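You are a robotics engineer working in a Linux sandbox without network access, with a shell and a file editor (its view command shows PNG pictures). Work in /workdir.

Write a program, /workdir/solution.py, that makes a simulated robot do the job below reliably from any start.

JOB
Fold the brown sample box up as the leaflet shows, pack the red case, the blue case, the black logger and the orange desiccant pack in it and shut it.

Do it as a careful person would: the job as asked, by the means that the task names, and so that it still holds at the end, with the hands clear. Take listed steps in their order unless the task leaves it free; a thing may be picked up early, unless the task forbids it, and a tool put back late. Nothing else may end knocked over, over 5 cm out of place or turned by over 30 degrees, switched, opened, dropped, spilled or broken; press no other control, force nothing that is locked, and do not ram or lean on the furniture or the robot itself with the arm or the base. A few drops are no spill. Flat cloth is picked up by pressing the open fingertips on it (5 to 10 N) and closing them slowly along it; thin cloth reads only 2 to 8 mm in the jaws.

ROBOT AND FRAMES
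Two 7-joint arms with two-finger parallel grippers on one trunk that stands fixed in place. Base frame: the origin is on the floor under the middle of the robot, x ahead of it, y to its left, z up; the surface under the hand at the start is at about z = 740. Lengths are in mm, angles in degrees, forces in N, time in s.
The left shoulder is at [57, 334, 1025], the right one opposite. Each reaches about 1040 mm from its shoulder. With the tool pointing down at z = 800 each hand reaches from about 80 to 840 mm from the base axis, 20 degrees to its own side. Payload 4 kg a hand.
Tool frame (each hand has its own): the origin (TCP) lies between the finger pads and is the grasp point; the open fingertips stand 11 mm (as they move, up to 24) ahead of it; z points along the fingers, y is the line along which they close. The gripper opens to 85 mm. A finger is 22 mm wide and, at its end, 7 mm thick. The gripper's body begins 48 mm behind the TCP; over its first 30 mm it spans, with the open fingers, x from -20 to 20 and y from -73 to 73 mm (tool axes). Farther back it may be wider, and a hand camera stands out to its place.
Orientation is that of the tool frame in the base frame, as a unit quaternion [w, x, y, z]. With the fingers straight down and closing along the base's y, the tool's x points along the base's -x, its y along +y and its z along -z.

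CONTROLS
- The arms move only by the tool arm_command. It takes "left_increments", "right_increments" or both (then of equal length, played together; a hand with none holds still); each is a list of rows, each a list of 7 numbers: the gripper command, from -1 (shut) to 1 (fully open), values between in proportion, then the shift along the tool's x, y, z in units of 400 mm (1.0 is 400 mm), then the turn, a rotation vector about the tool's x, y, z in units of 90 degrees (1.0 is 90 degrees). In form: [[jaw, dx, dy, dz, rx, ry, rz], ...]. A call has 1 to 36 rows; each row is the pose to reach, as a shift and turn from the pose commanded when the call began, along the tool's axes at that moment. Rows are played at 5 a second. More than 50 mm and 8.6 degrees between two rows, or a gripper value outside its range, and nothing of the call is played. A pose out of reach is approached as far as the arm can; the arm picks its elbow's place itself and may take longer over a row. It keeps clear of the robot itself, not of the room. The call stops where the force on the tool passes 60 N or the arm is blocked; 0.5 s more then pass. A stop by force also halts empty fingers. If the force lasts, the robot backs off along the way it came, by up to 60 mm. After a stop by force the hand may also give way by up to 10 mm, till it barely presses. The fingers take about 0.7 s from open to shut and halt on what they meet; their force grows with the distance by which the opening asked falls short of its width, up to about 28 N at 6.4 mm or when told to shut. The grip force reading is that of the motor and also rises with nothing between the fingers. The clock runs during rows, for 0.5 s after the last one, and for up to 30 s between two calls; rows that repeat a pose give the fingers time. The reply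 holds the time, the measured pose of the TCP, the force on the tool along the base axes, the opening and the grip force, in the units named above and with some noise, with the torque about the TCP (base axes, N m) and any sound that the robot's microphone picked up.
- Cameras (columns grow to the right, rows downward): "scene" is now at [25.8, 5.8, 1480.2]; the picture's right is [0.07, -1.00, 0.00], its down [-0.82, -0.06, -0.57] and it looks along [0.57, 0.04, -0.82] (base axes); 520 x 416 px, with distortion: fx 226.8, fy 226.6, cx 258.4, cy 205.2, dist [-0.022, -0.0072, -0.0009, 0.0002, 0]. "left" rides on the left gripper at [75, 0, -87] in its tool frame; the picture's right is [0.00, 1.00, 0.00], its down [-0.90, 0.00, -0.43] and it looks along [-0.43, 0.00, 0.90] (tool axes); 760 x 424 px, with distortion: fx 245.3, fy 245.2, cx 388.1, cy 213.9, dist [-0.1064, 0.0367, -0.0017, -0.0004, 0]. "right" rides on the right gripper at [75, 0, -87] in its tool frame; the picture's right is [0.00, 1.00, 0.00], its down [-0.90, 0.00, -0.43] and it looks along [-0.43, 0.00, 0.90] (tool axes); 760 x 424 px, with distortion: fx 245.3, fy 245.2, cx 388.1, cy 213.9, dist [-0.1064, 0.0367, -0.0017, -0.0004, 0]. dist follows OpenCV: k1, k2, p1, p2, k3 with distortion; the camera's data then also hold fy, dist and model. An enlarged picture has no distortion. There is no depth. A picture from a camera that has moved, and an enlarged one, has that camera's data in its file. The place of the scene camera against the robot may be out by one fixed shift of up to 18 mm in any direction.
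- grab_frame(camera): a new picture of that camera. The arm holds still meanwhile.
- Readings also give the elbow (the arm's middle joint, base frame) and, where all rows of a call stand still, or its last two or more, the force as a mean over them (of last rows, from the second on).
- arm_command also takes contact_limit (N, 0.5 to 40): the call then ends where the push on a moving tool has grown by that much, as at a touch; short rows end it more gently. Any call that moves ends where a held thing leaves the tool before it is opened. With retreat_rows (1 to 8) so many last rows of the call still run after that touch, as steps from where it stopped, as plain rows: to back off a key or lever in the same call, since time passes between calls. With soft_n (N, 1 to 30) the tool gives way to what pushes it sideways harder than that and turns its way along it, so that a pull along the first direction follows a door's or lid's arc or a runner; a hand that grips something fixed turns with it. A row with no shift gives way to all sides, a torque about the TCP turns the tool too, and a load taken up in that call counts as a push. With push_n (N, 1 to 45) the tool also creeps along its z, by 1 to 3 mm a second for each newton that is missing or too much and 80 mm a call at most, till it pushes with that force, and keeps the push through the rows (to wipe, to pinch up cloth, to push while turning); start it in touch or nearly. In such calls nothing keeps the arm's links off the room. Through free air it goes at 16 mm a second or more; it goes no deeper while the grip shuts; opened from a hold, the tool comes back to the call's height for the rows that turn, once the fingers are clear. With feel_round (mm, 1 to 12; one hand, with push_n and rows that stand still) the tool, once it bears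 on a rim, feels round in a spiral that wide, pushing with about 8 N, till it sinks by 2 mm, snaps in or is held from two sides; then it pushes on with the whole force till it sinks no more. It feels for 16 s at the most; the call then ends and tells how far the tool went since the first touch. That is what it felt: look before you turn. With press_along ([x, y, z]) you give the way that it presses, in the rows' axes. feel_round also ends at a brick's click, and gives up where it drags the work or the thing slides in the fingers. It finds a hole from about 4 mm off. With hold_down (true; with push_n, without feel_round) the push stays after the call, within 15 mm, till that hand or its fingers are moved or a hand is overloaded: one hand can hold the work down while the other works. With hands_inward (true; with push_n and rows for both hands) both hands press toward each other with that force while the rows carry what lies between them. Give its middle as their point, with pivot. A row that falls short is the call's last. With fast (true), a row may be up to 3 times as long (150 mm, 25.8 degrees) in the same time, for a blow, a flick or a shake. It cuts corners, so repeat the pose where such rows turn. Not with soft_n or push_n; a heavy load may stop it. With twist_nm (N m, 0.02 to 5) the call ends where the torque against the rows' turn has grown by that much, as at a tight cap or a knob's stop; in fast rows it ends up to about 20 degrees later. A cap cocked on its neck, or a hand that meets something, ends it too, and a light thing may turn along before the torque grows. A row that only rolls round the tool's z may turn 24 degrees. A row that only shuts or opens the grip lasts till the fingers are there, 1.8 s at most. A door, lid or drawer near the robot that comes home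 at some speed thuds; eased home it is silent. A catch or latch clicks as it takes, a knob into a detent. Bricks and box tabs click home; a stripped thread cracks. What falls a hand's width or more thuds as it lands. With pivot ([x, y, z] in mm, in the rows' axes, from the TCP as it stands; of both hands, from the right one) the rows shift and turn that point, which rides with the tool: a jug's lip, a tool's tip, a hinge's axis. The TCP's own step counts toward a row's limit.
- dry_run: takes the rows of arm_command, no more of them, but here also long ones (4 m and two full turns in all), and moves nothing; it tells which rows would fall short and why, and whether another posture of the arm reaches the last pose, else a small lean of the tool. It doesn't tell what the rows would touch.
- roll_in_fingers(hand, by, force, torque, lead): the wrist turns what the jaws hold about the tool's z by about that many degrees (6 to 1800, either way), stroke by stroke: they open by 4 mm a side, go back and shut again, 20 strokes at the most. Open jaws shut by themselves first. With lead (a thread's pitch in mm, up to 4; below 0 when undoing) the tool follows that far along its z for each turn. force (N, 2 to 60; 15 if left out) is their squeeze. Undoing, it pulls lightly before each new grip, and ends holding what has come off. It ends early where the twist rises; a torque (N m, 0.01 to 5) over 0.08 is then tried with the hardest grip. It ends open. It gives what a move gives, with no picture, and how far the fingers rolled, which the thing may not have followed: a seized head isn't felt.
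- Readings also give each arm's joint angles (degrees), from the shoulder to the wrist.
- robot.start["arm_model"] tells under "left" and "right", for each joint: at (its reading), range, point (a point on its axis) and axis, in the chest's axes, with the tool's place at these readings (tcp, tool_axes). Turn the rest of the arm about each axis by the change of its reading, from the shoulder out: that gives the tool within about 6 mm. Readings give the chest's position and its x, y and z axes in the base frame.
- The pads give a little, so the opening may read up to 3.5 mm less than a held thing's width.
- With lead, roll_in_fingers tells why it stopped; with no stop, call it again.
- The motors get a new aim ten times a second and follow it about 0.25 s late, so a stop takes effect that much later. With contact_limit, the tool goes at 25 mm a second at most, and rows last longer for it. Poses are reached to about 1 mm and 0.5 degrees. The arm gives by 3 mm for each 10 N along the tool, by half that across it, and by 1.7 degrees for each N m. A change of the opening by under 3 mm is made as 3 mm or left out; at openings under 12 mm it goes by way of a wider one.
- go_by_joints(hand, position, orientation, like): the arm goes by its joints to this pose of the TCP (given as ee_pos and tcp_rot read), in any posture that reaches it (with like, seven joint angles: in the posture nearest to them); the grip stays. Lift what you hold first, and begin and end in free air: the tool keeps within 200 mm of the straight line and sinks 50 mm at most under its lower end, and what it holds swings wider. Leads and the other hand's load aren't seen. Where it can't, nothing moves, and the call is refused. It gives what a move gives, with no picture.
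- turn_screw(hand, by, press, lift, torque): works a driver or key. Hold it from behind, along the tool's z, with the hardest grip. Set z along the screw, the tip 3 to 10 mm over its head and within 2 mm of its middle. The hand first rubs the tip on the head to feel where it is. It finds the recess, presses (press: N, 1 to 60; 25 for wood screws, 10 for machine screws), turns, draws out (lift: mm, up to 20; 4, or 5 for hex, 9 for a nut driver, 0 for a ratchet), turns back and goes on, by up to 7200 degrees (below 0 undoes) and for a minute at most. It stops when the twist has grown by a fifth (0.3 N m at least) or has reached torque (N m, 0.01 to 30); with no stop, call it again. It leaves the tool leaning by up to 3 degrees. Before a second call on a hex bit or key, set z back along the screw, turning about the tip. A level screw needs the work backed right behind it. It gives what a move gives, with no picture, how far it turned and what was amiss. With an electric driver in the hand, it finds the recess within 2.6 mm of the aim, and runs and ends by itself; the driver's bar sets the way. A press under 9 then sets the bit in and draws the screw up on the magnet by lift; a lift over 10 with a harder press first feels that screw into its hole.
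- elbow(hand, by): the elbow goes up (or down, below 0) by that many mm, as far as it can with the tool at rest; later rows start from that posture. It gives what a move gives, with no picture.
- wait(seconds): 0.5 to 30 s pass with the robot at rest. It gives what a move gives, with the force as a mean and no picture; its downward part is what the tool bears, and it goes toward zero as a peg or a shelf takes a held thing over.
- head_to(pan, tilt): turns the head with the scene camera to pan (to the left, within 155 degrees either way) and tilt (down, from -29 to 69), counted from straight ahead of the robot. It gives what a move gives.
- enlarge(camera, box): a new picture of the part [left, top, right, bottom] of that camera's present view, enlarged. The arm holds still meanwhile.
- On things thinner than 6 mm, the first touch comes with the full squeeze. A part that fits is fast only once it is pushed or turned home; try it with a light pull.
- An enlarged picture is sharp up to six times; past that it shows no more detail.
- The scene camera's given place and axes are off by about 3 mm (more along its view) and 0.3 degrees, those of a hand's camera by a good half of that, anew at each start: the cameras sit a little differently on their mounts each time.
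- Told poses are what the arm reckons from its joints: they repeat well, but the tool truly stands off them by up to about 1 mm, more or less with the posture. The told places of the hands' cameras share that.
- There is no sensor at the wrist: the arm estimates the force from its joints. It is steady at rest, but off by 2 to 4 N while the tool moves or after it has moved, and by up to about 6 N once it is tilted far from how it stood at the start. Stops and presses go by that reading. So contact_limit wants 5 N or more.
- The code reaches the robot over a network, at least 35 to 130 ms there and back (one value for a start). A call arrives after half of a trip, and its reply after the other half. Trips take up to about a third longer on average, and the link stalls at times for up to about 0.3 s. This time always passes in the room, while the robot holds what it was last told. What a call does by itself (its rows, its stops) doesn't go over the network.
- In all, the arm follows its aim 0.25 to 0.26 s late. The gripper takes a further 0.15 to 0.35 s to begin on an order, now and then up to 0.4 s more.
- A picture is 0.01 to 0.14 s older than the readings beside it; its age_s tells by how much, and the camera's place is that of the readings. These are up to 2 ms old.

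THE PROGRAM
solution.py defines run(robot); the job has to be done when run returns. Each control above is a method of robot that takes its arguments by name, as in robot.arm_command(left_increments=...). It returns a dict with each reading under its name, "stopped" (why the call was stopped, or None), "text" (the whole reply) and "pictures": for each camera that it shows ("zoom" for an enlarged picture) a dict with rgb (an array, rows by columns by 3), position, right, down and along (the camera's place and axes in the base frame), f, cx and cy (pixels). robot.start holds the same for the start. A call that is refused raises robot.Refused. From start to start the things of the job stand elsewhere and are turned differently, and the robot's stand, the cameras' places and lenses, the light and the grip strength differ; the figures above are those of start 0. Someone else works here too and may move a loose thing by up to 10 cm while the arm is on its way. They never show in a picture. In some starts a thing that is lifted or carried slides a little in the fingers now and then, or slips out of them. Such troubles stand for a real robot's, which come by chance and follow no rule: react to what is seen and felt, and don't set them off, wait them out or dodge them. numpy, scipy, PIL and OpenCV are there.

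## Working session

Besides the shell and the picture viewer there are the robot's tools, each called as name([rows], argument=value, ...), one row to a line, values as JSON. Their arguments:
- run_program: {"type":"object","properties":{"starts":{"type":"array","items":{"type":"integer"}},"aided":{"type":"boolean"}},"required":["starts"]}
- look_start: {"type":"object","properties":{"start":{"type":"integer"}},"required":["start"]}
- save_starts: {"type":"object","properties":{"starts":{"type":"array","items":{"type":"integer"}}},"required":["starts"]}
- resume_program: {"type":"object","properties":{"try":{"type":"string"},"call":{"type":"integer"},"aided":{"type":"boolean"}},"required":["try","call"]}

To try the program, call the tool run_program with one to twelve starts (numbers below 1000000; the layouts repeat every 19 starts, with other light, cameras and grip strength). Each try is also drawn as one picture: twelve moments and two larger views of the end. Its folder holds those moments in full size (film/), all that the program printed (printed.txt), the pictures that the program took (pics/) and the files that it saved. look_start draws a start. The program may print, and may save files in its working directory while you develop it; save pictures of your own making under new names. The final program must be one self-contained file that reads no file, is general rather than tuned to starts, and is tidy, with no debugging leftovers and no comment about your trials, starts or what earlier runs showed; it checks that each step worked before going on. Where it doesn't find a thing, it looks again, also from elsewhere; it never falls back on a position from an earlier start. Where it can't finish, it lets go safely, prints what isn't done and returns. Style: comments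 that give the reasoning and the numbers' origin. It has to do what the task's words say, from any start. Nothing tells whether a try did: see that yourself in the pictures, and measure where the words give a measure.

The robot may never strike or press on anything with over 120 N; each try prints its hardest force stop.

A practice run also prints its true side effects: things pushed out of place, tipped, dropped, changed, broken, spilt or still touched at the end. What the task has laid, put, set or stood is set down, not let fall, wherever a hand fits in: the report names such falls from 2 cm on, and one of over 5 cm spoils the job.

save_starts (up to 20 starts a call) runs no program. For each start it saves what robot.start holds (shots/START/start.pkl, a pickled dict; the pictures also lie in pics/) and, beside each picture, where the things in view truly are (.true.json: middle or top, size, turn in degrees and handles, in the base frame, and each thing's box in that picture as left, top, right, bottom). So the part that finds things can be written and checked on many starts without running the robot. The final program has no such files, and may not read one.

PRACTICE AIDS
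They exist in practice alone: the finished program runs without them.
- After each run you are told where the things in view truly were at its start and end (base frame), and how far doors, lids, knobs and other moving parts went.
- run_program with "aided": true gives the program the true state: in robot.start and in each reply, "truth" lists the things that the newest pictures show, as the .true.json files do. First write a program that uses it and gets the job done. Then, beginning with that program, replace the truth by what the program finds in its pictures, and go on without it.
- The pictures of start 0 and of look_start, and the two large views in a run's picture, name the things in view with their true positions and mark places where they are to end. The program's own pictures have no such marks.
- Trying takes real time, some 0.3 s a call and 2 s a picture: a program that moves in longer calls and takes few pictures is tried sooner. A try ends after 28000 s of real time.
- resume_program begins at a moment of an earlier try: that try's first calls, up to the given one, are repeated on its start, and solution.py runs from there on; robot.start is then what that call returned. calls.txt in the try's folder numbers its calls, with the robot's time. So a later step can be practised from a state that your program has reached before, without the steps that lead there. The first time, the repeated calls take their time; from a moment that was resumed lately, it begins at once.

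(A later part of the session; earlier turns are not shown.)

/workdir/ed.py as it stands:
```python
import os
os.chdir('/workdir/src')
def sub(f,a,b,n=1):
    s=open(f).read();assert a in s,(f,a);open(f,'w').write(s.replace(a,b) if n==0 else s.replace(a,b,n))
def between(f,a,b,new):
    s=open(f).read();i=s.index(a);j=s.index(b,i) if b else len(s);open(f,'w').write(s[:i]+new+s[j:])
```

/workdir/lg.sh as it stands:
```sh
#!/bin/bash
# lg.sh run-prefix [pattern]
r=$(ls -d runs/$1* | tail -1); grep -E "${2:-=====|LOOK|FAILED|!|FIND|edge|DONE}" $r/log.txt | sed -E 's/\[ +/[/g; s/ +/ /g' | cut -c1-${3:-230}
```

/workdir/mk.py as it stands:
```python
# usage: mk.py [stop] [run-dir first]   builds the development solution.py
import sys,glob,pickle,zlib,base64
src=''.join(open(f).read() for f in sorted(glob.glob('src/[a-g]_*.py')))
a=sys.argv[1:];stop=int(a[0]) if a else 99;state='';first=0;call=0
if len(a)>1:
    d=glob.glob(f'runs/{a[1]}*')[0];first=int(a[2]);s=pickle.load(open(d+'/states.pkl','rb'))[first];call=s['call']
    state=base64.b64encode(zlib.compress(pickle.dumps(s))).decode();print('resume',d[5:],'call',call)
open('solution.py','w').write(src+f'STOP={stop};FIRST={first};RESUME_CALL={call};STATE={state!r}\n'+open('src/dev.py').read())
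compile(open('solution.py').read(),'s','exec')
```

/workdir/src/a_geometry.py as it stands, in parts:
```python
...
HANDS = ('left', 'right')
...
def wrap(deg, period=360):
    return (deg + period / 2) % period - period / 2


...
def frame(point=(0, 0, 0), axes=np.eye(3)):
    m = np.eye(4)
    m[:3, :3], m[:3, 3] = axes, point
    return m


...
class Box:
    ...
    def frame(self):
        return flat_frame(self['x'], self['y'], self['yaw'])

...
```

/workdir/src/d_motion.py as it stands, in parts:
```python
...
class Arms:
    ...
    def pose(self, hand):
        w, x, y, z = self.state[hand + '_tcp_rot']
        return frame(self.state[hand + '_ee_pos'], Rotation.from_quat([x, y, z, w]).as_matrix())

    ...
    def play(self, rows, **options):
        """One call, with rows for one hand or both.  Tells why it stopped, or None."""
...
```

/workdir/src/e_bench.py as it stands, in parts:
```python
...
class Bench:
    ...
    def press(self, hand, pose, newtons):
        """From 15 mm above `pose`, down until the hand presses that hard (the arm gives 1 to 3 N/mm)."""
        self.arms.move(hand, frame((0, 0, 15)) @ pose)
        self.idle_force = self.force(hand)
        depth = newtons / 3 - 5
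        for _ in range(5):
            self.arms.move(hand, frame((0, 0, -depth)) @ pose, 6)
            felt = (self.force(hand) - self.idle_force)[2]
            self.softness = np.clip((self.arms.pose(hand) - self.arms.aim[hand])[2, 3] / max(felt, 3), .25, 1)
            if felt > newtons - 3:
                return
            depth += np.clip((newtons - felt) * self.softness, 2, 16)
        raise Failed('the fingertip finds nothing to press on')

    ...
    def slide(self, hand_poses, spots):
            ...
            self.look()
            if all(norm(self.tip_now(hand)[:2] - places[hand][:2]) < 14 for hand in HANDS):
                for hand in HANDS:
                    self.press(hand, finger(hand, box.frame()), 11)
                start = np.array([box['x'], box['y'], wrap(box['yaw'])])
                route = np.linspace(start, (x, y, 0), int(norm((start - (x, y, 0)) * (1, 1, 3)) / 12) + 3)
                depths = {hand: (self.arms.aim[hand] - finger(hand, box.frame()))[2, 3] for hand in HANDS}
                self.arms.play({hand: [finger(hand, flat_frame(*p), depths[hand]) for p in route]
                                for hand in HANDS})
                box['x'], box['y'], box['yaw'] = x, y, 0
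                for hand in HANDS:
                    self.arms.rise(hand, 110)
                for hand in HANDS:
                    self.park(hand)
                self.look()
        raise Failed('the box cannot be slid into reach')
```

View /workdir/v/a.png

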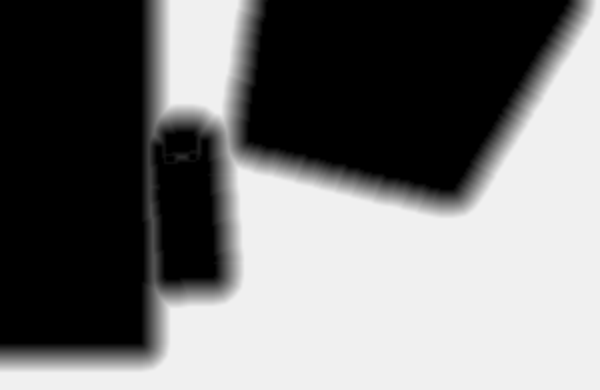

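```bash
cd /workdir && python3 - <<'E'
from ed import *
sub('e_bench.py',"""                                for hand in HANDS})
""","""                                for hand in HANDS})
                # The arms have given way by some mm under the drag: make that up.
                lag = {hand: (self.arms.aim[hand] - self.arms.pose(hand))[:2, 3] for hand in HANDS}
                self.arms.play({hand: [frame((*lag[hand].clip(-10, 10), 0)) @ self.arms.aim[hand]] * 2
                                for hand in HANDS})
""")
sub('e_bench.py',"""        for _ in range(5):
            if np.hypot(box['x'] - x, box['y'] - y) < 10 and abs(wrap(box['yaw'])) < 3:
""","""        for slack in (1, 1, 1.5, 2, 2.5):
            if np.hypot(box['x'] - x, box['y'] - y) < 9 * slack and abs(wrap(box['yaw'])) < 3 * slack:
""")
E
python3 mk.py 10 037 1
```

```text
resume 037_start15 call 19
```

resume_program(try="037_start15", call=19, aided=true)

```text
start 15: the program ran to its end; ended at 163 s after 101 calls; force stops 0; side effects: box is still touched; picture: runs/038_start15/film.png
truly, at the start (base frame, mm): brown sample box middle [358.0, -205.0, 741.0], turned 172.0 degrees; red case middle [588.0, 73.0, 755.0], turned 97.0 degrees; brown sample box inside top [358.0, -206.0, 743.0], turned 172.0 degrees; blue case middle [516.0, 68.0, 755.0], turned 90.0 degrees; black logger middle [445.0, 63.0, 754.0], turned 96.0 degrees; orange desiccant pack middle [373.0, 59.0, 755.0], turned 92.0 degrees; leaflet middle [656.0, -283.0, 873.0], turned -104.0 degrees; brown sample box left side middle [473.0, -221.0, 741.0], turned to 0.0 degrees (shut 90.0, open 0.0); brown sample box left front ear middle [487.0, -114.0, 741.0], turned to -0.0 degrees (shut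 90.0, open 0.0); goods board middle [480.0, 66.0, 743.0], turned 94.0 degrees; manifold y valve middle [532.0, 329.0, 785.0], turned 90.0 degrees; brown sample box left back ear middle [458.0, -325.0, 741.0], turned to 0.0 degrees (shut 90.0, open 0.0); brown sample box front wall middle [373.0, -100.0, 741.0], turned to -0.0 degrees (shut 90.0, open 0.0); manifold y valve middle [632.0, 329.0, 785.0], turned 90.0 degrees; brown sample box wall top middle [376.0, -73.0, 741.0], turned to -0.0 degrees (shut 90.0, open 0.0); brown sample box inner wall middle [380.0, -46.0, 741.0], turned to -0.0 degrees (shut 90.0, open 0.0)
truly, at the end (base frame, mm): brown sample box middle [361.0, -241.0, 741.0], turned 178.0 degrees; brown sample box inside top [361.0, -243.0, 743.0], turned 178.0 degrees; blue case middle [516.0, 68.0, 755.0], turned 90.0 degrees; orange desiccant pack middle [373.0, 59.0, 755.0], turned 92.0 degrees; brown sample box right side middle [246.0, -236.0, 741.0], turned to 0.1 degrees (shut 90.0, open 0.0); brown sample box back wall middle [357.0, -347.0, 741.0], turned to 0.1 degrees (shut 90.0, open 0.0); brown sample box left side middle [477.0, -246.0, 742.0], turned to 0.1 degrees (shut 90.0, open 0.0); brown sample box right back ear middle [241.0, -341.0, 742.0], turned to 0.2 degrees (shut 90.0, open 0.0); brown sample box front wall middle [366.0, -135.0, 742.0], turned to 0.0 degrees (shut 90.0, open 0.0); brown sample box right front ear middle [250.0, -129.0, 742.0], turned to 0.0 degrees (shut 90.0, open 0.0); brown sample box left back ear middle [472.0, -351.0, 742.0], turned to 0.1 degrees (shut 90.0, open 0.0); brown sample box wall top middle [367.0, -108.0, 742.0], turned to -0.0 degrees (shut 90.0, open 0.0); brown sample box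 left front ear middle [481.0, -139.0, 742.0], turned to 0.0 degrees (shut 90.0, open 0.0); brown sample box inner wall middle [368.0, -81.0, 742.0], turned to -0.0 degrees (shut 90.0, open 0.0); brown sample box lid middle [352.0, -447.0, 742.0], turned to -0.1 degrees (shut 90.0, open 0.0); brown sample box right lid wing middle [247.0, -446.0, 742.0], turned to 0.1 degrees (shut 90.0, open 0.0)
truly, parts that move: brown sample box left side turns from 90 (shut) to 0 (open) degrees: 0 at the start, 0 to 0.1 on the way, 0.1 at the end; brown sample box left front ear turns from 90 (shut) to 0 (open) degrees: -0 at the start, -0 to -0 on the way, 0 at the end; brown sample box left back ear turns from 90 (shut) to 0 (open) degrees: 0 at the start, 0 to 0.1 on the way, 0.1 at the end; brown sample box front wall turns from 90 (shut) to 0 (open) degrees: -0 at the start, -0 to -0 on the way, 0 at the end; brown sample box wall top turns from 90 (shut) to 0 (open) degrees: -0 at the start, -0 to -0 on the way, -0 at the end; brown sample box inner wall turns from 90 (shut) to 0 (open) degrees: -0 at the start, -0 to -0 on the way, -0 at the end; brown sample box back wall turns from 90 (shut) to 0 (open) degrees: -0 at the start, -0 to 0.1 on the way, 0.1 at the end; brown sample box lid flap turns from 90 (shut) to 0 (open) degrees: 0 at the start, 0 to 0.2 on the way, 0.2 at the end
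FAILED 2 fold the near side up folding the near side did not work 120
```

```bash
cd /workdir && ls && wc -l src/*.py && ./lg.sh 038 'crack|brace|press|LOOK|!|FAILED'
```

```text
ed.py
exp.py
feas.py
lg.sh
lib.py
lib_v1.py
mk.py
mk.sh
out.sh
pics
rect.py
runs
sh2.py
sheet.py
shots
solution.py
src
start0
steps.py
steps_v1.py
t1.py
t2.py
t3.py
t4.py
t5.py
tab.py
top.py
v
  153 src/a_geometry.py
  193 src/b_vision.py
   66 src/c_goods.py
  145 src/d_motion.py
   82 src/dev.py
  266 src/e_bench.py
  365 src/f_fold.py
  183 src/g_pack.py
 1453 total
24 LOOK slide:802<run:1450 0.2s at [358.3 -205.4 -8. ] ERR[0.3 -0.4 -0. ] n334 r0.43
25 press:717<slide:805 L[1.2 10.4 15.5] e[1.2 0.5 0.4] F[1.5 -0.8 -0.7] w0 | 
26 press:721<slide:805 L[0.2 9.5 6.7] e[0.2 -0.5 5.3] F[-0.7 -0.2 7.3] w0 | 
27 press:721<slide:805 L[0.2 9.5 6.6] e[0.2 -0.5 7.2] F[-1.6 0.9 11. ] w0 | 
28 press:717<slide:805 R[0.5 -190.9 15.3] e[0.5 -0.9 0.3] F[0.2 -0.2 1.3] w0 | 
29 press:721<slide:805 R[0.7 -190.6 6.4] e[0.7 -0.6 5.1] F[-0.2 0.5 14.3] w0 | 
40 LOOK slide:820<run:1450 0.2s at [361.4 -234.9 -4.5] ERR[0.4 -0.9 -0.5] n518 r0.46
45 LOOK slide:802<run:1450 0.2s at [361.6 -234.5 -4.5] ERR[0.6 -0.5 -0.5] n361 r0.49
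46 press:717<slide:805 L[0.6 10.5 15.3] e[0.6 0.6 0.2] F[-0.6 -0.2 0. ] w0 | 
47 press:721<slide:805 L[0.6 9.3 6.5] e[0.6 -0.6 5.1] F[-0.6 1.2 7.6] w0 | 
48 press:721<slide:805 L[0.6 9.4 6.4] e[0.6 -0.5 7.3] F[-1.5 2.1 11.2] w0 | 
49 press:717<slide:805 R[0.9 -190.7 14.7] e[0.9 -0.8 -0.3] F[1.7 2.9 -0.6] w0 | 
50 press:721<slide:805 R[1.3 -190.7 6.1] e[1.3 -0.7 4.8] F[-0.8 0.6 12.9] w0 | 
61 LOOK slide:820<run:1450 0.2s at [361.5 -241.9 -2.5] ERR[0.5 -0.9 -0.5] n526 r0.42
64 LOOK hold:743<fold:967 0.1s at [361.1 -241.8 -2.6] ERR[0.1 -0.8 -0.6] n258 r0.40
65 press:717<hold:745 R[0.8 -11.4 14.7] e[0.9 -1.3 -0.3] F[0.5 1.1 1.8] w0 | 
66 press:721<hold:745 R[1.1 -11.3 5.8] e[1. -1.2 9.8] F[-1. -1.4 28.9] w0 | 
68 LOOK hold:747<fold:967 0.1s at [361.4 -241.8 -2.6] ERR[0.4 -0.8 -0.6] n235 r0.36
69 brace:758<fold:968 R[0.9 -11.2 5.8] e[3.3 -0.3 9.8] F[3.2 0.9 29.1] w0 | 
70 go:708<crack:873 L[-137.2 -5.3 13.2] e[-0.1 -0.3 -0.2] F[-0.1 -0.6 1.1] w22 hF[4. 1. 30.] | 
71 crack:875<fold:970 L[-135.8 -5.4 2.8] e[0.3 -0.4 2.8] F[-2.4 0.9 4.6] w22 hF[4. 1. 29.] | 
72 crack:879<fold:970 L[-126.2 -5.5 2.6] e[-0.1 -0.4 1.4] F[-3.6 0.1 2.1] w22 hF[4. 1. 29.] | 
73 crack:879<fold:970 L[-122.9 -4.8 2.6] e[0.1 0.2 0.9] F[-2.9 -0.3 1.8] w22 hF[4. 1. 29.] | 
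74 crack:879<fold:970 L[-119.6 -4.4 3.1] e[-0.5 0.6 0.9] F[-2.7 0.3 0.8] w22 hF[4. 1. 29.] | 
75 crack:879<fold:970 L[-115.3 -4.9 3.2] e[-0.1 0.2 1. ] F[-2.6 -0.3 1.9] w22 hF[4. 1. 29.] | 
76 crack:879<fold:970 L[-110.7 -5.4 3.2] e[0.4 -0.3 1. ] F[-1.4 -0.4 1.8] w22 hF[4. 1. 29.] | 
77 crack:879<fold:970 L[-106.9 -4.9 3.1] e[-0.1 0.1 0.9] F[-1.1 -1.4 1.9] w22 hF[4. 1. 29.] | 
78 crack:894<fold:970 L[-142.7 -5.3 40.6] e[0.4 -0.3 0.6] F[0.5 -0.1 0.2] w22 hF[4. 1. 29.] | 
81 LOOK measure:958<fold:971 0.3s at [361.5 -242. -2.6] ERR[0.5 -1. -0.6] n203 r0.35
82 go:702<crack:873 L[-142.3 -5.2 86.8] e[1. -0.1 0.8] F[-0.5 0.1 -1.3] w22 hF[4. 1. 29.] | 
83 go:708<crack:873 L[-136.5 -5.3 14. ] e[0.7 -0.3 0.6] F[0.7 -1.4 -0.7] w22 hF[4. 1. 30.] | 
84 crack:875<fold:970 L[-135.8 -5.7 2.8] e[0.3 -0.7 3.6] F[0.2 1. 6.2] w22 hF[4. 1. 29.] | 
85 crack:879<fold:970 L[-127.2 -5.6 2.6] e[-1. -0.6 2.3] F[-3.6 -0.6 3.9] w22 hF[4. 1. 29.] | 
86 crack:879<fold:970 L[-123.8 -5.7 2.8] e[-0.4 -0.6 2. ] F[-3.6 -0.6 4. ] w22 hF[4. 1. 29.] | 
87 crack:879<fold:970 L[-120.1 -4.9 2.6] e[0.8 0.2 1.3] F[-2.1 0.1 2.4] w22 hF[4. 1. 29.] | 
88 crack:879<fold:970 L[-117.3 -4.9 2.7] e[-0.4 0.1 1.4] F[-3. -0.1 3.3] w22 hF[4. 1. 29.] | 
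89 crack:879<fold:970 L[-114.6 -4.8 2.4] e[-0.5 0.2 1.1] F[-2.9 -0.4 3.4] w22 hF[4. 1. 29.] | 
90 crack:879<fold:970 L[-111.2 -4.7 2.5] e[-0.2 0.3 1.2] F[-2.7 -0.1 2.8] w22 hF[4. 1. 29.] | 
91 crack:894<fold:970 L[-142.8 -5. 39.6] e[0.3 0. 0.5] F[1.2 -0.1 -0.6] w22 hF[4. 1. 29.] | 
94 LOOK measure:958<fold:971 0.3s at [361.5 -242. -2.6] ERR[0.5 -1. -0.6] n207 r0.32
95 go:702<crack:873 L[-142.4 -5.3 86.7] e[0.7 -0.4 0.7] F[1. -0.3 0.2] w22 hF[4. 1. 29.] | 
96 go:708<crack:873 L[-136.4 -5. 13.7] e[0.7 -0. 0.3] F[0.8 -0.5 1.1] w22 hF[4. 1. 30.] | 
97 crack:875<fold:970 L[-136.1 -5.3 2.8] e[0. -0.3 3.3] F[0.1 0. 6.6] w22 hF[4. 0. 29.] | 
98 crack:879<fold:970 L[-126.9 -5.5 2.7] e[-0.8 -0.5 2. ] F[-3.2 -0.9 3.8] w22 hF[3. 0. 29.] | 
99 crack:879<fold:970 L[-123.7 -5.2 2.5] e[-0.2 -0.2 1.3] F[-2.5 -0.7 3.2] w22 hF[4. 0. 29.] | 
100 crack:879<fold:970 L[-119.9 -5.1 2.6] e[0.2 -0. 0.9] F[-2.2 -0.6 3.1] w22 hF[3. 0. 29.] | 
101 crack:879<fold:970 L[-116.4 -4.9 2.5] e[-0.1 0.1 0.8] F[-2.7 -0.5 2.9] w22 hF[3. 0. 29.] | 
102 crack:879<fold:970 L[-113.3 -5. 2.5] e[-0.2 0.1 0.8] F[-2.5 -0.5 3.1] w22 hF[4. 0. 29.] | 
103 crack:879<fold:970 L[-109.9 -4.7 2.4] e[-0.2 0.3 0.7] F[-3.1 -1. 3.4] w22 hF[3. 0. 29.] | 
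104 crack:894<fold:970 L[-143. -4.6 40. ] e[0.1 0.5 0.5] F[0.8 0.8 0.1] w22 hF[3. 1. 29.] | 
107 LOOK measure:958<fold:971 0.4s at [361.4 -242. -2.6] ERR[0.4 -1. -0.6] n204 r0.29
108 go:702<crack:873 L[-142.6 -5.3 86.5] e[0.5 -0.3 0.5] F[-0. 0.5 0. ] w22 hF[4. 1. 29.] | 
109 go:708<crack:873 L[-137.3 -5. 13.2] e[-0.2 0. -0.2] F[0.9 0.8 0.1] w22 hF[4. 0. 29.] | 
110 crack:875<fold:970 L[-135.9 -5.4 2.8] e[0.2 -0.3 2.8] F[-0.7 2.1 6.5] w22 hF[3. 0. 29.] | 
111 crack:879<fold:970 L[-125.8 -5.6 2.6] e[0.4 -0.5 1.4] F[-2. -0.3 3.2] w22 hF[4. 0. 29.] | 
112 crack:879<fold:970 L[-122.2 -5.2 2.6] e[0.1 -0.2 0.9] F[-3.1 -0.5 2.2] w22 hF[4. 1. 29.] | 
113 crack:879<fold:970 L[-119.4 -4.7 2.9] e[0.2 0.4 0.7] F[-3.1 0.1 2.1] w22 hF[3. 0. 29.] | 
114 crack:879<fold:970 L[-117. -4.8 2.8] e[-0.1 0.3 0.6] F[-3.2 -0.4 1.7] w22 hF[4. 0. 29.] | 
115 crack:879<fold:970 L[-114.3 -5.2 3.2] e[0.1 -0.2 1. ] F[-2.4 1.1 2.4] w22 hF[4. 0. 29.] | 
116 crack:879<fold:970 L[-111. -5.6 3. ] e[-0.1 -0.6 0.8] F[-2.2 -0.8 2.3] w22 hF[4. 0. 29.] | 
117 crack:894<fold:970 L[-142.9 -5.1 40. ] e[0.2 -0. 0. ] F[1. -1.3 0.1] w22 hF[4. 0. 29.] | 
120 LOOK measure:958<fold:971 0.3s at [361.4 -242.2 -2.6] ERR[0.4 -1.2 -0.6] n205 r0.31
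FAILED folding the near side did not work
```

```bash
cd /workdir && cat src/a_geometry.py src/d_motion.py src/e_bench.py
```

```text
"""Fold the brown sample box, pack the four goods in it and shut it.

Lengths are in mm, angles in degrees, forces in N.  The box frame has its origin
on the table under the middle of the base; v points to the front wall (the
robot's left) and u away from the robot.
"""
import cv2
import numpy as np
from scipy.spatial.transform import Rotation

TABLE_Z = 740.0
HANDS = ('left', 'right')
SIDE = {'left': 1, 'right': -1}          # which way along v each hand's shoulder lies
OTHER = {'left': 'right', 'right': 'left'}
inv = np.linalg.inv
norm = np.linalg.norm


class Failed(Exception):
    """A step did not work and cannot be made good."""


def sin(deg):
    return np.sin(np.radians(deg))


def cos(deg):
    return np.cos(np.radians(deg))


def wrap(deg, period=360):
    return (deg + period / 2) % period - period / 2


def turn(axis, deg):
    axis = np.asarray(axis, float)
    return cv2.Rodrigues(axis * (np.radians(deg) / norm(axis)))[0]


def frame(point=(0, 0, 0), axes=np.eye(3)):
    m = np.eye(4)
    m[:3, :3], m[:3, 3] = axes, point
    return m


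def flat_frame(x, y, yaw, z=TABLE_Z):
    return frame((x, y, z), turn((0, 0, 1), yaw))


def carry(m, points):
    return np.asarray(points, float) @ m[:3, :3].T + m[:3, 3]


def rect(u0, u1, v0, v1):
    return [(u0, v0), (u1, v0), (u1, v1), (u0, v1)]


# ---------------------------------------------------------------- the blank
# Measured from rectified close-ups of the flat blank.  Each panel is
# (parent, a point on its crease, the way it lies from the crease, outline).
CARD = 3.0
PANELS = {
    'base': (None, None, None, rect(-91.5, 91.5, -81.5, 81.5)),
    'front wall': ('base', (0, 81.5), (0, 1), rect(-93, 93, 81.5, 129.5)),
    'wall top': ('front wall', (0, 129.5), (0, 1), rect(-89, 89, 129.5, 136.5)),
    'inner wall': ('wall top', (0, 136.5), (0, 1),
                   [(-89, 136.5), (89, 136.5), (86, 183.3), (-86, 183.3)]),
    'back wall': ('base', (0, -81.5), (0, -1), rect(-91.5, 91.5, -130, -81.5)),
    'lid': ('back wall', (0, -130), (0, -1), rect(-87.5, 87.5, -282.5, -130)),
    'flap': ('lid', (0, -282.5), (0, -1), [(-82, -282.5), (82, -282.5), (70, -322), (-70, -322)]),
}
END = {-1: 'near', 1: 'far'}
for _s, _end in END.items():
    PANELS[f'{_end} side'] = ('base', (91.5 * _s, 0), (_s, 0), rect(91.5 * _s, 140 * _s, -78.3, 78.3))
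    for _e, _name, _tip in ((1, 'front', 138.5), (-1, 'back', 133.5)):
        PANELS[f'{_end} {_name} ear'] = (
            f'{_end} side', (0, 78.3 * _e), (0, _e),
            [(u * _s, v * _e) for u, v in
             ((94.5, 78.3), (138, 78.3), (138, _tip - 19), (128, _tip), (94.5, _tip))])
    PANELS[f'{_end} wing'] = (
        'lid', (87.5 * _s, 0), (_s, 0),
        [(u * _s, v) for u, v in ((87.5, -276), (126.5, -261), (126.5, -180.5), (118, -163.7),
                                  (109, -149.4), (102, -142), (95.7, -138.6), (87.5, -136.5))])


def outline_samples(outline, step=7.0):
    """Points along an outline, each with the edge's direction and its outward normal."""
    corners = np.array(outline, float)
    rows = []
    for a, b in zip(corners, np.roll(corners, -1, 0)):
        length = norm(b - a)
        along = (b - a) / length
        out = np.array([along[1], -along[0]])
        out *= np.sign(out @ (a - corners.mean(0)))
        n = max(1, round(length / step))
        rows += [np.r_[a + (b - a) * (i + .5) / n, along, out] for i in range(n)]
    return np.array(rows)


class Box:
    """Where the box stands and how far each crease is folded."""

    SAMPLES = {name: outline_samples(p[3]) for name, p in PANELS.items()}
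    # The inner wall's two tabs (u 33 to 68) stand 3 mm proud of the modelled edge.
    _s = SAMPLES['inner wall']
    SAMPLES['inner wall'] = _s[(_s[:, 1] < 183) | (np.abs(np.abs(_s[:, 0]) - 50) > 21)]

    def __init__(self):
        self.values = dict.fromkeys(['x', 'y', 'yaw', *list(PANELS)[1:]], 0.0)
        self.lid_down = False      # lid pressed on the table: the tray tips up instead

    def __getitem__(self, key):
        return self.values[key]

    def __setitem__(self, key, value):
        self.values[key] = float(value)

    def frame(self):
        return flat_frame(self['x'], self['y'], self['yaw'])

    def panel_frames(self):
        """For each panel, the map from the flat blank's coordinates to the base frame."""
        frames = {'base': np.eye(4)}
        for name, (parent, crease, out, _) in PANELS.items():
            if parent:
                axes = turn((out[1], -out[0], 0), self[name])
                pivot = np.array([*crease, CARD / 2])
                frames[name] = frames[parent] @ frame(pivot - axes @ pivot, axes)
        root = self.frame() @ (inv(frames['back wall']) if self.lid_down else np.eye(4))
        return {name: root @ m for name, m in frames.items()}

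    def solids(self):
        """Each panel as a cloud of points on the rims of its two faces."""
        clouds = {}
        for name, m in self.panel_frames().items():
            rim = np.r_[PANELS[name][3], self.SAMPLES[name][::2, :2]]
            clouds[name] = carry(m, np.r_[np.c_[rim, 0 * rim[:, 0]], np.c_[rim, 0 * rim[:, 0] + CARD]])
        return clouds

    def edges(self):
        """Rim points on the lower face, the step to the upper face, and the rim's two directions."""
        parts = []
        for name, m in self.panel_frames().items():
            s = self.SAMPLES[name]
            parts.append([s[:, :2] @ m[:3, :2].T + m[:3, 3], np.tile(m[:3, 2] * CARD, (len(s), 1)),
                          s[:, 2:4] @ m[:3, :2].T, s[:, 4:6] @ m[:3, :2].T])
        return np.concatenate(parts, axis=1)


def hangs_on(name, crease):
    return name is not None and (name == crease or hangs_on(PANELS[name][0], crease))


# ---------------------------------------------------------------- the arms
SHOULDER = {hand: np.array([58, 334 * SIDE[hand], 1025]) for hand in HANDS}
TIP = 24.0          # shut fingertips stand this far ahead of the TCP
WRIST = 334.0       # and this far ahead of the wrist's middle
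# Spins run upward from here, so that a swing never meets the end of joint 7.
LEAST_SPIN = {'left': -50, 'right': -320}


def lean(along_u, along_v, spin):
    """Tool axes: fingers down, spun about the vertical, then the wrist leant over.

    At spin 0 the jaws close along v and the camera is on the robot's side.
    """
    tilt = np.hypot(along_u, along_v)
    over = turn((-along_v, along_u, 0), tilt) if tilt > 1e-9 else np.eye(3)
    return over @ turn((0, 0, 1), spin) @ np.diag([-1., 1, -1])


def lean_of(hand, axes):
    """The inverse of lean()."""
    up = -axes[:, 2]
    over = up[:2] / (norm(up[:2]) + 1e-12) * np.degrees(np.arccos(np.clip(up[2], -1, 1)))
    upright = lean(*over, 0).T @ axes
    spin = -np.degrees(np.arctan2(upright[1, 0], upright[0, 0]))
    return np.r_[over, (spin - LEAST_SPIN[hand]) % 360 + LEAST_SPIN[hand]]


def swing(hand, start, end):
    """Poses from one to another that spin the way round which the wrist allows."""
    a, b = lean_of(hand, start[:3, :3]), lean_of(hand, end[:3, :3])
    shares = np.linspace(0, 1, int(np.abs(b - a).max() / 30) + 2)[1:]
    return [frame(start[:3, 3] + (end - start)[:3, 3] * s, lean(*(a + (b - a) * s))) for s in shares]


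def tip_ahead(opening):
    """How far the fingertips stand ahead of the TCP; they swing on 57.5 mm links."""
    return TIP - 57.5 * (.995 - np.sqrt(1 - ((opening / 2 - 5.8) / 57.5) ** 2))


def raised(pose, height):
    """The pose, lifted if need be to this height of the TCP over the table."""
    return frame((*pose[:2, 3], max(pose[2, 3], TABLE_Z + height)), pose[:3, :3])


class Arms:
    """Plays paths of TCP poses, given in the base frame."""

    def __init__(self, robot):
        self.robot, self.state = robot, robot.start
        self.aim = {hand: self.pose(hand) for hand in HANDS}
        self.jaws = {hand: self.opening(hand) for hand in HANDS}
        self.heard = ''

    def call(self, control, **arguments):
        try:
            reply = getattr(self.robot, control)(**arguments)
        except self.robot.Refused as refusal:
            raise Failed(f'{control} was refused: {refusal}') from None
        if 'left_ee_pos' in reply:
            self.state = reply
        self.heard += reply['text']
        return reply

    def pose(self, hand):
        w, x, y, z = self.state[hand + '_tcp_rot']
        return frame(self.state[hand + '_ee_pos'], Rotation.from_quat([x, y, z, w]).as_matrix())

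    def opening(self, hand):
        return self.state[hand + '_opening']

    def force(self, hand):
        return np.array(self.state[hand + '_wrist_force'])

    def wait(self, seconds):
        self.call('wait', seconds=seconds)

    def rows(self, hand, path, step):
        """The path cut into rows of at most `step` mm and 8 degrees."""
        rows = []
        for a, b in zip([self.aim[hand]] + path, path):
            twist = Rotation.from_matrix(a[:3, :3].T @ b[:3, :3]).as_rotvec()
            n = int(np.ceil(max(norm((b - a)[:3, 3]) / step, np.degrees(norm(twist)) / 8, 1) - 1e-6))
            rows += [frame(a[:3, 3] + (b - a)[:3, 3] * s, a[:3, :3] @ cv2.Rodrigues(twist * s)[0])
                     for s in np.linspace(0, 1, n + 1)[1:]]
        return rows

    def increments(self, hand, rows):
        """As many of the rows as one call takes, in the form that it takes them."""
        grip = float(np.clip(self.jaws[hand] / 42.5 - 1, -1, 1))
        increments = []
        for row in rows[:36]:
            change = inv(self.aim[hand]) @ row
            twist = Rotation.from_matrix(change[:3, :3]).as_rotvec(degrees=True)
            if norm(twist) > 165:        # beyond half a turn a rotation vector flips
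                break
            increments.append([grip, *(change[:3, 3] / 400).tolist(), *(twist / 90).tolist()])
        return increments

    def play(self, rows, **options):
        """One call, with rows for one hand or both.  Tells why it stopped, or None."""
        increments = {hand: self.increments(hand, rows[hand]) for hand in rows}
        reply = self.call('arm_command', **{hand + '_increments': increments[hand] for hand in rows}, **options)
        for hand in rows:
            short = reply['stopped'] or 'commanded pose is now the measured' in reply['text']
            self.aim[hand] = self.pose(hand) if short else rows[hand][len(increments[hand]) - 1]
        return reply['stopped']

    def move(self, hand, path, step=45, jaws=None, **options):
        """Moves one hand along a path.  With a contact_limit, tells whether it met something."""
        path = [path] if isinstance(path, np.ndarray) else list(path)
        if jaws is not None:
            self.jaws[hand] = jaws
        while path:
            path = self.rows(hand, path, step)
            n = len(self.increments(hand, path))
            played, path = path[:n], path[n:]
            stopped = self.play({hand: played}, **options)
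            gaps = [norm((row - self.aim[hand])[:3, 3]) for row in played]
            if stopped and 'left the tool' in stopped:
                # Card coming free of the fingers also ends a call; go on from the nearest row.
                path = played[int(np.argmin(gaps)):] + path
            elif stopped and 'contact_limit' in options:
                return True
            elif stopped:
                raise Failed(f'the {hand} hand was stopped: {stopped}')
            elif not path and gaps[-1] > 12:
                raise Failed(f'the {hand} hand cannot reach its aim')
        return False

    def grip(self, hand, jaws):
        self.move(hand, [self.aim[hand]] * 3, jaws=jaws)

    def rise(self, hand, height):
        """Straight up, to at least this height of the TCP over the table."""
        clear = raised(self.aim[hand], max(height, self.pose(hand)[2, 3] - TABLE_Z))
        if clear[2, 3] > self.aim[hand][2, 3] + 1:
            self.move(hand, clear)

    def by_joints(self, hand, pose, like):
        x, y, z, w = Rotation.from_matrix(pose[:3, :3]).as_quat().tolist()
        self.call('go_by_joints', hand=hand, position=pose[:3, 3].tolist(),
                  orientation=[w, x, y, z], like=like)
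        self.aim[hand] = self.pose(hand)


# ---------------------------------------------------------------- work at the table
class Bench:
    """The robot at its table: looking for the box, moving about it, holding and sliding it."""

    def __init__(self, robot):
        self.arms = Arms(robot)
        self.box = Box()
        self.cameras = {'scene': Camera(12, .3), 'left': Camera(1.7, .17), 'right': Camera(1.7, .17)}
        self.overview = None        # the scene camera's whole picture
        self.room = None            # for each cell of GRID, mm to the nearest obstacle
        self.table_edge = None      # x of the table's near edge
        self.holder = None          # (hand, v) of the fingertip that pins the box down
        self.idle_force = None      # what that hand read just before it touched
        self.softness = None        # and how far it gave way, in mm for each N

    # Poses and readings in the box frame.

    def tip(self, point, axes, at=(0, 0, TIP)):
        """The TCP pose that puts the tool's point `at` on `point`."""
        return self.box.frame() @ frame(point, axes) @ frame(-np.array(at, float))

    def tip_now(self, hand, at=(0, 0, TIP)):
        return carry(inv(self.box.frame()) @ self.arms.pose(hand), at)

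    def force(self, hand):
        return self.arms.force(hand) @ self.box.frame()[:3, :3]

    def touch(self, point, normal, axes):
        """The pose in which the rim of the shut fingertips meets a surface at `point`."""
        normal = np.array(normal, float)
        return self.tip(point + normal * (np.abs(normal @ axes[:, :2]) @ (10, 6)), axes)

    # Looking.

    def view(self, camera):
        return View(self.arms.call('grab_frame', camera=camera)['pictures'][camera], self.cameras[camera])

    def zoom(self, points, margin):
        """An enlarged scene picture of these points."""
        pixels, depth = self.overview.project(points)
        margin = margin * self.overview.focal[0] / depth.mean()
        size = self.overview.shape[::-1]
        low = np.clip(pixels.min(0) - margin, 0, np.subtract(size, 40))
        high = np.clip(pixels.max(0) + margin, low + 40, size)
        reply = self.arms.call('enlarge', camera='scene', box=[int(v) for v in (*low, *high)])
        return View(reply['pictures']['zoom'], self.cameras['scene'])

    def zoom_box(self):
        return self.zoom(np.concatenate(list(self.box.solids().values())), 45)

    def look(self, hands=HANDS, **expected):
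        """Measures the box's place, and the creases named (name=expected angle) afresh."""
        box = self.box
        expected = {name.replace('_', ' '): angle for name, angle in expected.items()}
        box.values.update(expected)
        before = dict(box.values)
        spread = {name: 10 if name in expected else 3 for name in list(PANELS)[1:]
                  if name in expected or abs(box[name]) > 4}
        views = [self.zoom_box()] + [self.view(hand) for hand in hands]
        for lost in range(3):
            if lost:
                # Someone has moved the box, or the arms hide it: search the whole table.
                if lost == 2:
                    self.clear_view()
                    views = views[:1]
                box.values.update(before)
                search_box(self.view('scene'), box, range(-45, 46, 5))
                views[0] = self.zoom_box()
            fitted = fit_box(views, box, spread)
            if fitted and expected:
                for name, angle in expected.items():
                    box[name] = self.best_angle(views, name, angle)
                fitted = fit_box(views, box, spread, reach=10)
            if fitted and misfit(views[0], box) < .08:
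                return
        raise Failed('the box cannot be made out')

    def best_angle(self, views, crease, expected):
        """Of the angles that explain the pictures about equally well, the nearest to the expected."""
        angles = np.arange(-30 if 'ear' in crease else 0, 125, 5.)
        scores = scan_crease(views, self.box, crease, angles)
        return angles[np.argmax(scores - 3 * np.abs(angles - expected))]

    def clear_view(self):
        """Both hands go where they hide nothing of the table from the scene camera."""
        self.let_go()
        self.arms.by_joints('left', frame((400, 340, 1050), lean(0, 0, 270)), [0, 5, 0, 100, 0, 75, -90])
        self.arms.by_joints('right', frame((360, -500, 1050), lean(0, 0, -270)), [-30, 5, 0, 100, 0, 75, -60])

    def survey(self):
        """Finds the blank, learns the cameras' errors from it and maps the free table."""
        self.clear_view()
        box = self.box
        for pan in (-8, -30, 15):
            self.arms.call('head_to', pan=pan, tilt=60)
            self.overview = self.view('scene')
            box['x'], box['y'] = 460, -120
            if search_box(self.overview, box, range(-180, 180, 5)) > 90000:     # the blank has 125000 mm2
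                break
        else:
            raise Failed('the blank is not to be seen')
        for _ in range(3):
            if self.calibrate():
                break
            self.clear_view()
            search_box(self.view('scene'), box, range(-45, 46, 5))
        else:
            raise Failed("the blank's outline does not fit the pictures")
        self.map_table()

    def calibrate(self):
        """Each hand pictures its end of the blank twice, half a turn apart, so its errors cancel."""
        views = [self.zoom_box()]
        middle = carry(self.box.frame(), (0, -65, 0))
        for spin in (90, 270):
            for hand in HANDS:
                place = (max(middle[0], 420), middle[1] + SIDE[hand] * 160, TABLE_Z + 250)
                self.go(hand, frame(place, lean(0, SIDE[hand] * 8, SIDE[hand] * spin)), 0)
            views += [self.view(hand) for hand in HANDS]
        return fit_box(views, self.box, cameras=self.cameras.values(), reach=30)

    def map_table(self):
        """Distances to the leaflet, the goods' board and all else that is neither table nor blank."""
        view = self.overview
        table = from_above(view, view.table) > .5
        free = np.uint8(table | (from_above(view, view.card) > .5))
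        ahead = (GRID[0, :, 1] > -420) & (GRID[0, :, 1] < 20)
        first = np.argmax(cv2.erode(np.uint8(table), np.ones((3, 3)))[:, ahead], 0)
        edge = int(np.percentile(first, 20))       # the blank may hide much of the edge
        self.table_edge = GRID[edge, 0, 0]
        free[:edge + 3] = 1
        free = cv2.morphologyEx(free, cv2.MORPH_CLOSE, np.ones((3, 3)))
        parts = cv2.connectedComponents(free, connectivity=4)[1]
        self.room = cv2.distanceTransform(np.uint8(parts == parts[0, 0]), cv2.DIST_L2, 5) * CELL

    def room_at(self, x, y):
        row, col = (np.clip(np.int32(np.round((c - start) / CELL)), 0, n - 1)
                    for c, start, n in zip((x, y), GRID[0, 0], GRID.shape))
        return self.room[row, col]

    # Moving about.

    def go(self, hand, pose, jaws=None, height=110, via=None):
        """Up, across and down to a pose; `via` is a v along which to pass the other hand."""
        self.arms.rise(hand, height)
        ends = [self.arms.aim[hand], raised(pose, height)]
        if via is not None:
            across = self.box.frame()[:3, 1]
            ends = [frame(m[:3, 3] + across * (via - carry(inv(self.box.frame()), m[:3, 3])[1]), m[:3, :3])
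                    for m in ends]
        self.arms.move(hand, [ends[0], *swing(hand, *ends), raised(pose, height), pose], jaws=jaws)

    def park(self, hand, v=230, height=130):
        """Out of the other hand's way, with the camera on the box."""
        self.go(hand, self.tip((0, SIDE[hand] * v, 190), lean(0, SIDE[hand] * 25, SIDE[hand] * 270)),
                height=height)

    def press(self, hand, pose, newtons):
        """From 15 mm above `pose`, down until the hand presses that hard (the arm gives 1 to 3 N/mm)."""
        self.arms.move(hand, frame((0, 0, 15)) @ pose)
        self.idle_force = self.force(hand)
        depth = newtons / 3 - 5
        for _ in range(5):
            self.arms.move(hand, frame((0, 0, -depth)) @ pose, 6)
            felt = (self.force(hand) - self.idle_force)[2]
            self.softness = np.clip((self.arms.pose(hand) - self.arms.aim[hand])[2, 3] / max(felt, 3), .25, 1)
            if felt > newtons - 3:
                return
            depth += np.clip((newtons - felt) * self.softness, 2, 16)
        raise Failed('the fingertip finds nothing to press on')

    def hold(self, hand, v, tilt=20, height=110):
        """Pins the card at (0, v) with one fingertip, leaning away from the other hand.

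        27 N at a friction of 0.33 on the table and 0.8 on the pad outlast a 14 N push.
        """
        axes = lean(0, SIDE[hand] * tilt, SIDE[hand] * 270)
        if self.holder and self.holder[0] == OTHER[hand]:
            self.park(OTHER[hand])
            self.holder = None
        for _ in range(4):
            if self.holder == (hand, v) and norm(self.tip_now(hand)[:2] - (0, v)) < 14:
                return
            self.holder = None
            self.go(hand, self.tip((0, v, 70), axes), 0, height)
            self.look([hand])
            if norm(self.tip_now(hand)[:2] - (0, v)) < 14:
                self.press(hand, self.tip((0, v, 0), axes), 27)
                self.holder = hand, v
                self.look([hand])
        raise Failed('the box will not stay under the finger')

    def brace(self, against):
        """The holding finger leans 5 N into the push to come, so that it does not give way."""
        hand = self.holder[0]
        for _ in range(3):
            miss = np.r_[5 * np.array(against), -27] + self.force(hand) - self.idle_force
            if np.abs(miss).max() < 2.5:
                break
            shift = self.box.frame()[:3, :3] @ (miss * self.softness * (1, 1, .7)).clip(-10, 10)
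            self.arms.move(hand, frame(shift) @ self.arms.aim[hand], 4)

    def let_go(self):
        for hand in HANDS:
            if self.arms.opening(hand) > 1.5:
                self.arms.grip(hand, min(85, self.arms.opening(hand) + 12))
            self.arms.rise(hand, 230)
        self.holder = None

    def best_place(self, hand_poses, spots):
        """Where the box should stand, square to the robot, for the work to come.

        The arms work well with the wrist 285 to 700 mm from the shoulder, the `spots` need
        free table, and the base must lie on the table with 15 mm to spare.
        """
        x, y = np.meshgrid(np.arange(300., 540, 4), np.arange(-330., -70, 4))
        cost = np.hypot(x - self.box['x'], y - self.box['y']) / 100
        cost += ((self.table_edge + 107 - x).clip(0) / 3) ** 2 + ((420 - x).clip(0) / 40) ** 2
        for hand, point, tilt in hand_poses:
            wrist = point - WRIST * lean(*tilt, 0)[:, 2] + (0, 0, TABLE_Z) - SHOULDER[hand]
            span = np.sqrt((x + wrist[0]) ** 2 + (y + wrist[1]) ** 2 + wrist[2] ** 2)
            cost += ((285 - span).clip(0) / 8) ** 2 + ((span - 700).clip(0) / 6) ** 2
        for u, v in spots:
            room = self.room_at(x + u, y + v)
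            cost += ((14 - room).clip(0) / 4) ** 2 + 30 * (room == 0)
        best = np.argmin(cost)
        return x.flat[best], y.flat[best]

    def slide(self, hand_poses, spots):
        """Slides the box to its best place under one fingertip of each hand, 200 mm apart."""
        box = self.box
        x, y = self.best_place(hand_poses, spots)
        places = {'left': (0, 10, 0), 'right': (0, -190, 0)}
        axes = {'left': lean(0, 22, 270), 'right': lean(10, -20, -270)}

        def finger(hand, at, z=0):
            return frame(carry(at, places[hand]) + (0, 0, z), axes[hand]) @ frame((0, 0, -TIP))

        for slack in (1, 1, 1.5, 2, 2.5):
            if np.hypot(box['x'] - x, box['y'] - y) < 9 * slack and abs(wrap(box['yaw'])) < 3 * slack:
                return
            self.holder = None
            for hand in reversed(HANDS):
                self.go(hand, finger(hand, box.frame(), 70), 0)
            self.look()
            if all(norm(self.tip_now(hand)[:2] - places[hand][:2]) < 14 for hand in HANDS):
                for hand in HANDS:
                    self.press(hand, finger(hand, box.frame()), 11)
                start = np.array([box['x'], box['y'], wrap(box['yaw'])])
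                route = np.linspace(start, (x, y, 0), int(norm((start - (x, y, 0)) * (1, 1, 3)) / 12) + 3)
                depths = {hand: (self.arms.aim[hand] - finger(hand, box.frame()))[2, 3] for hand in HANDS}
                self.arms.play({hand: [finger(hand, flat_frame(*p), depths[hand]) for p in route]
                                for hand in HANDS})
                # The arms have given way by some mm under the drag: make that up.
                lag = {hand: (self.arms.aim[hand] - self.arms.pose(hand))[:2, 3] for hand in HANDS}
                self.arms.play({hand: [frame((*lag[hand].clip(-10, 10), 0)) @ self.arms.aim[hand]] * 2
                                for hand in HANDS})
                box['x'], box['y'], box['yaw'] = x, y, 0
                for hand in HANDS:
                    self.arms.rise(hand, 110)
                for hand in HANDS:
                    self.park(hand)
                self.look()
        raise Failed('the box cannot be slid into reach')
```

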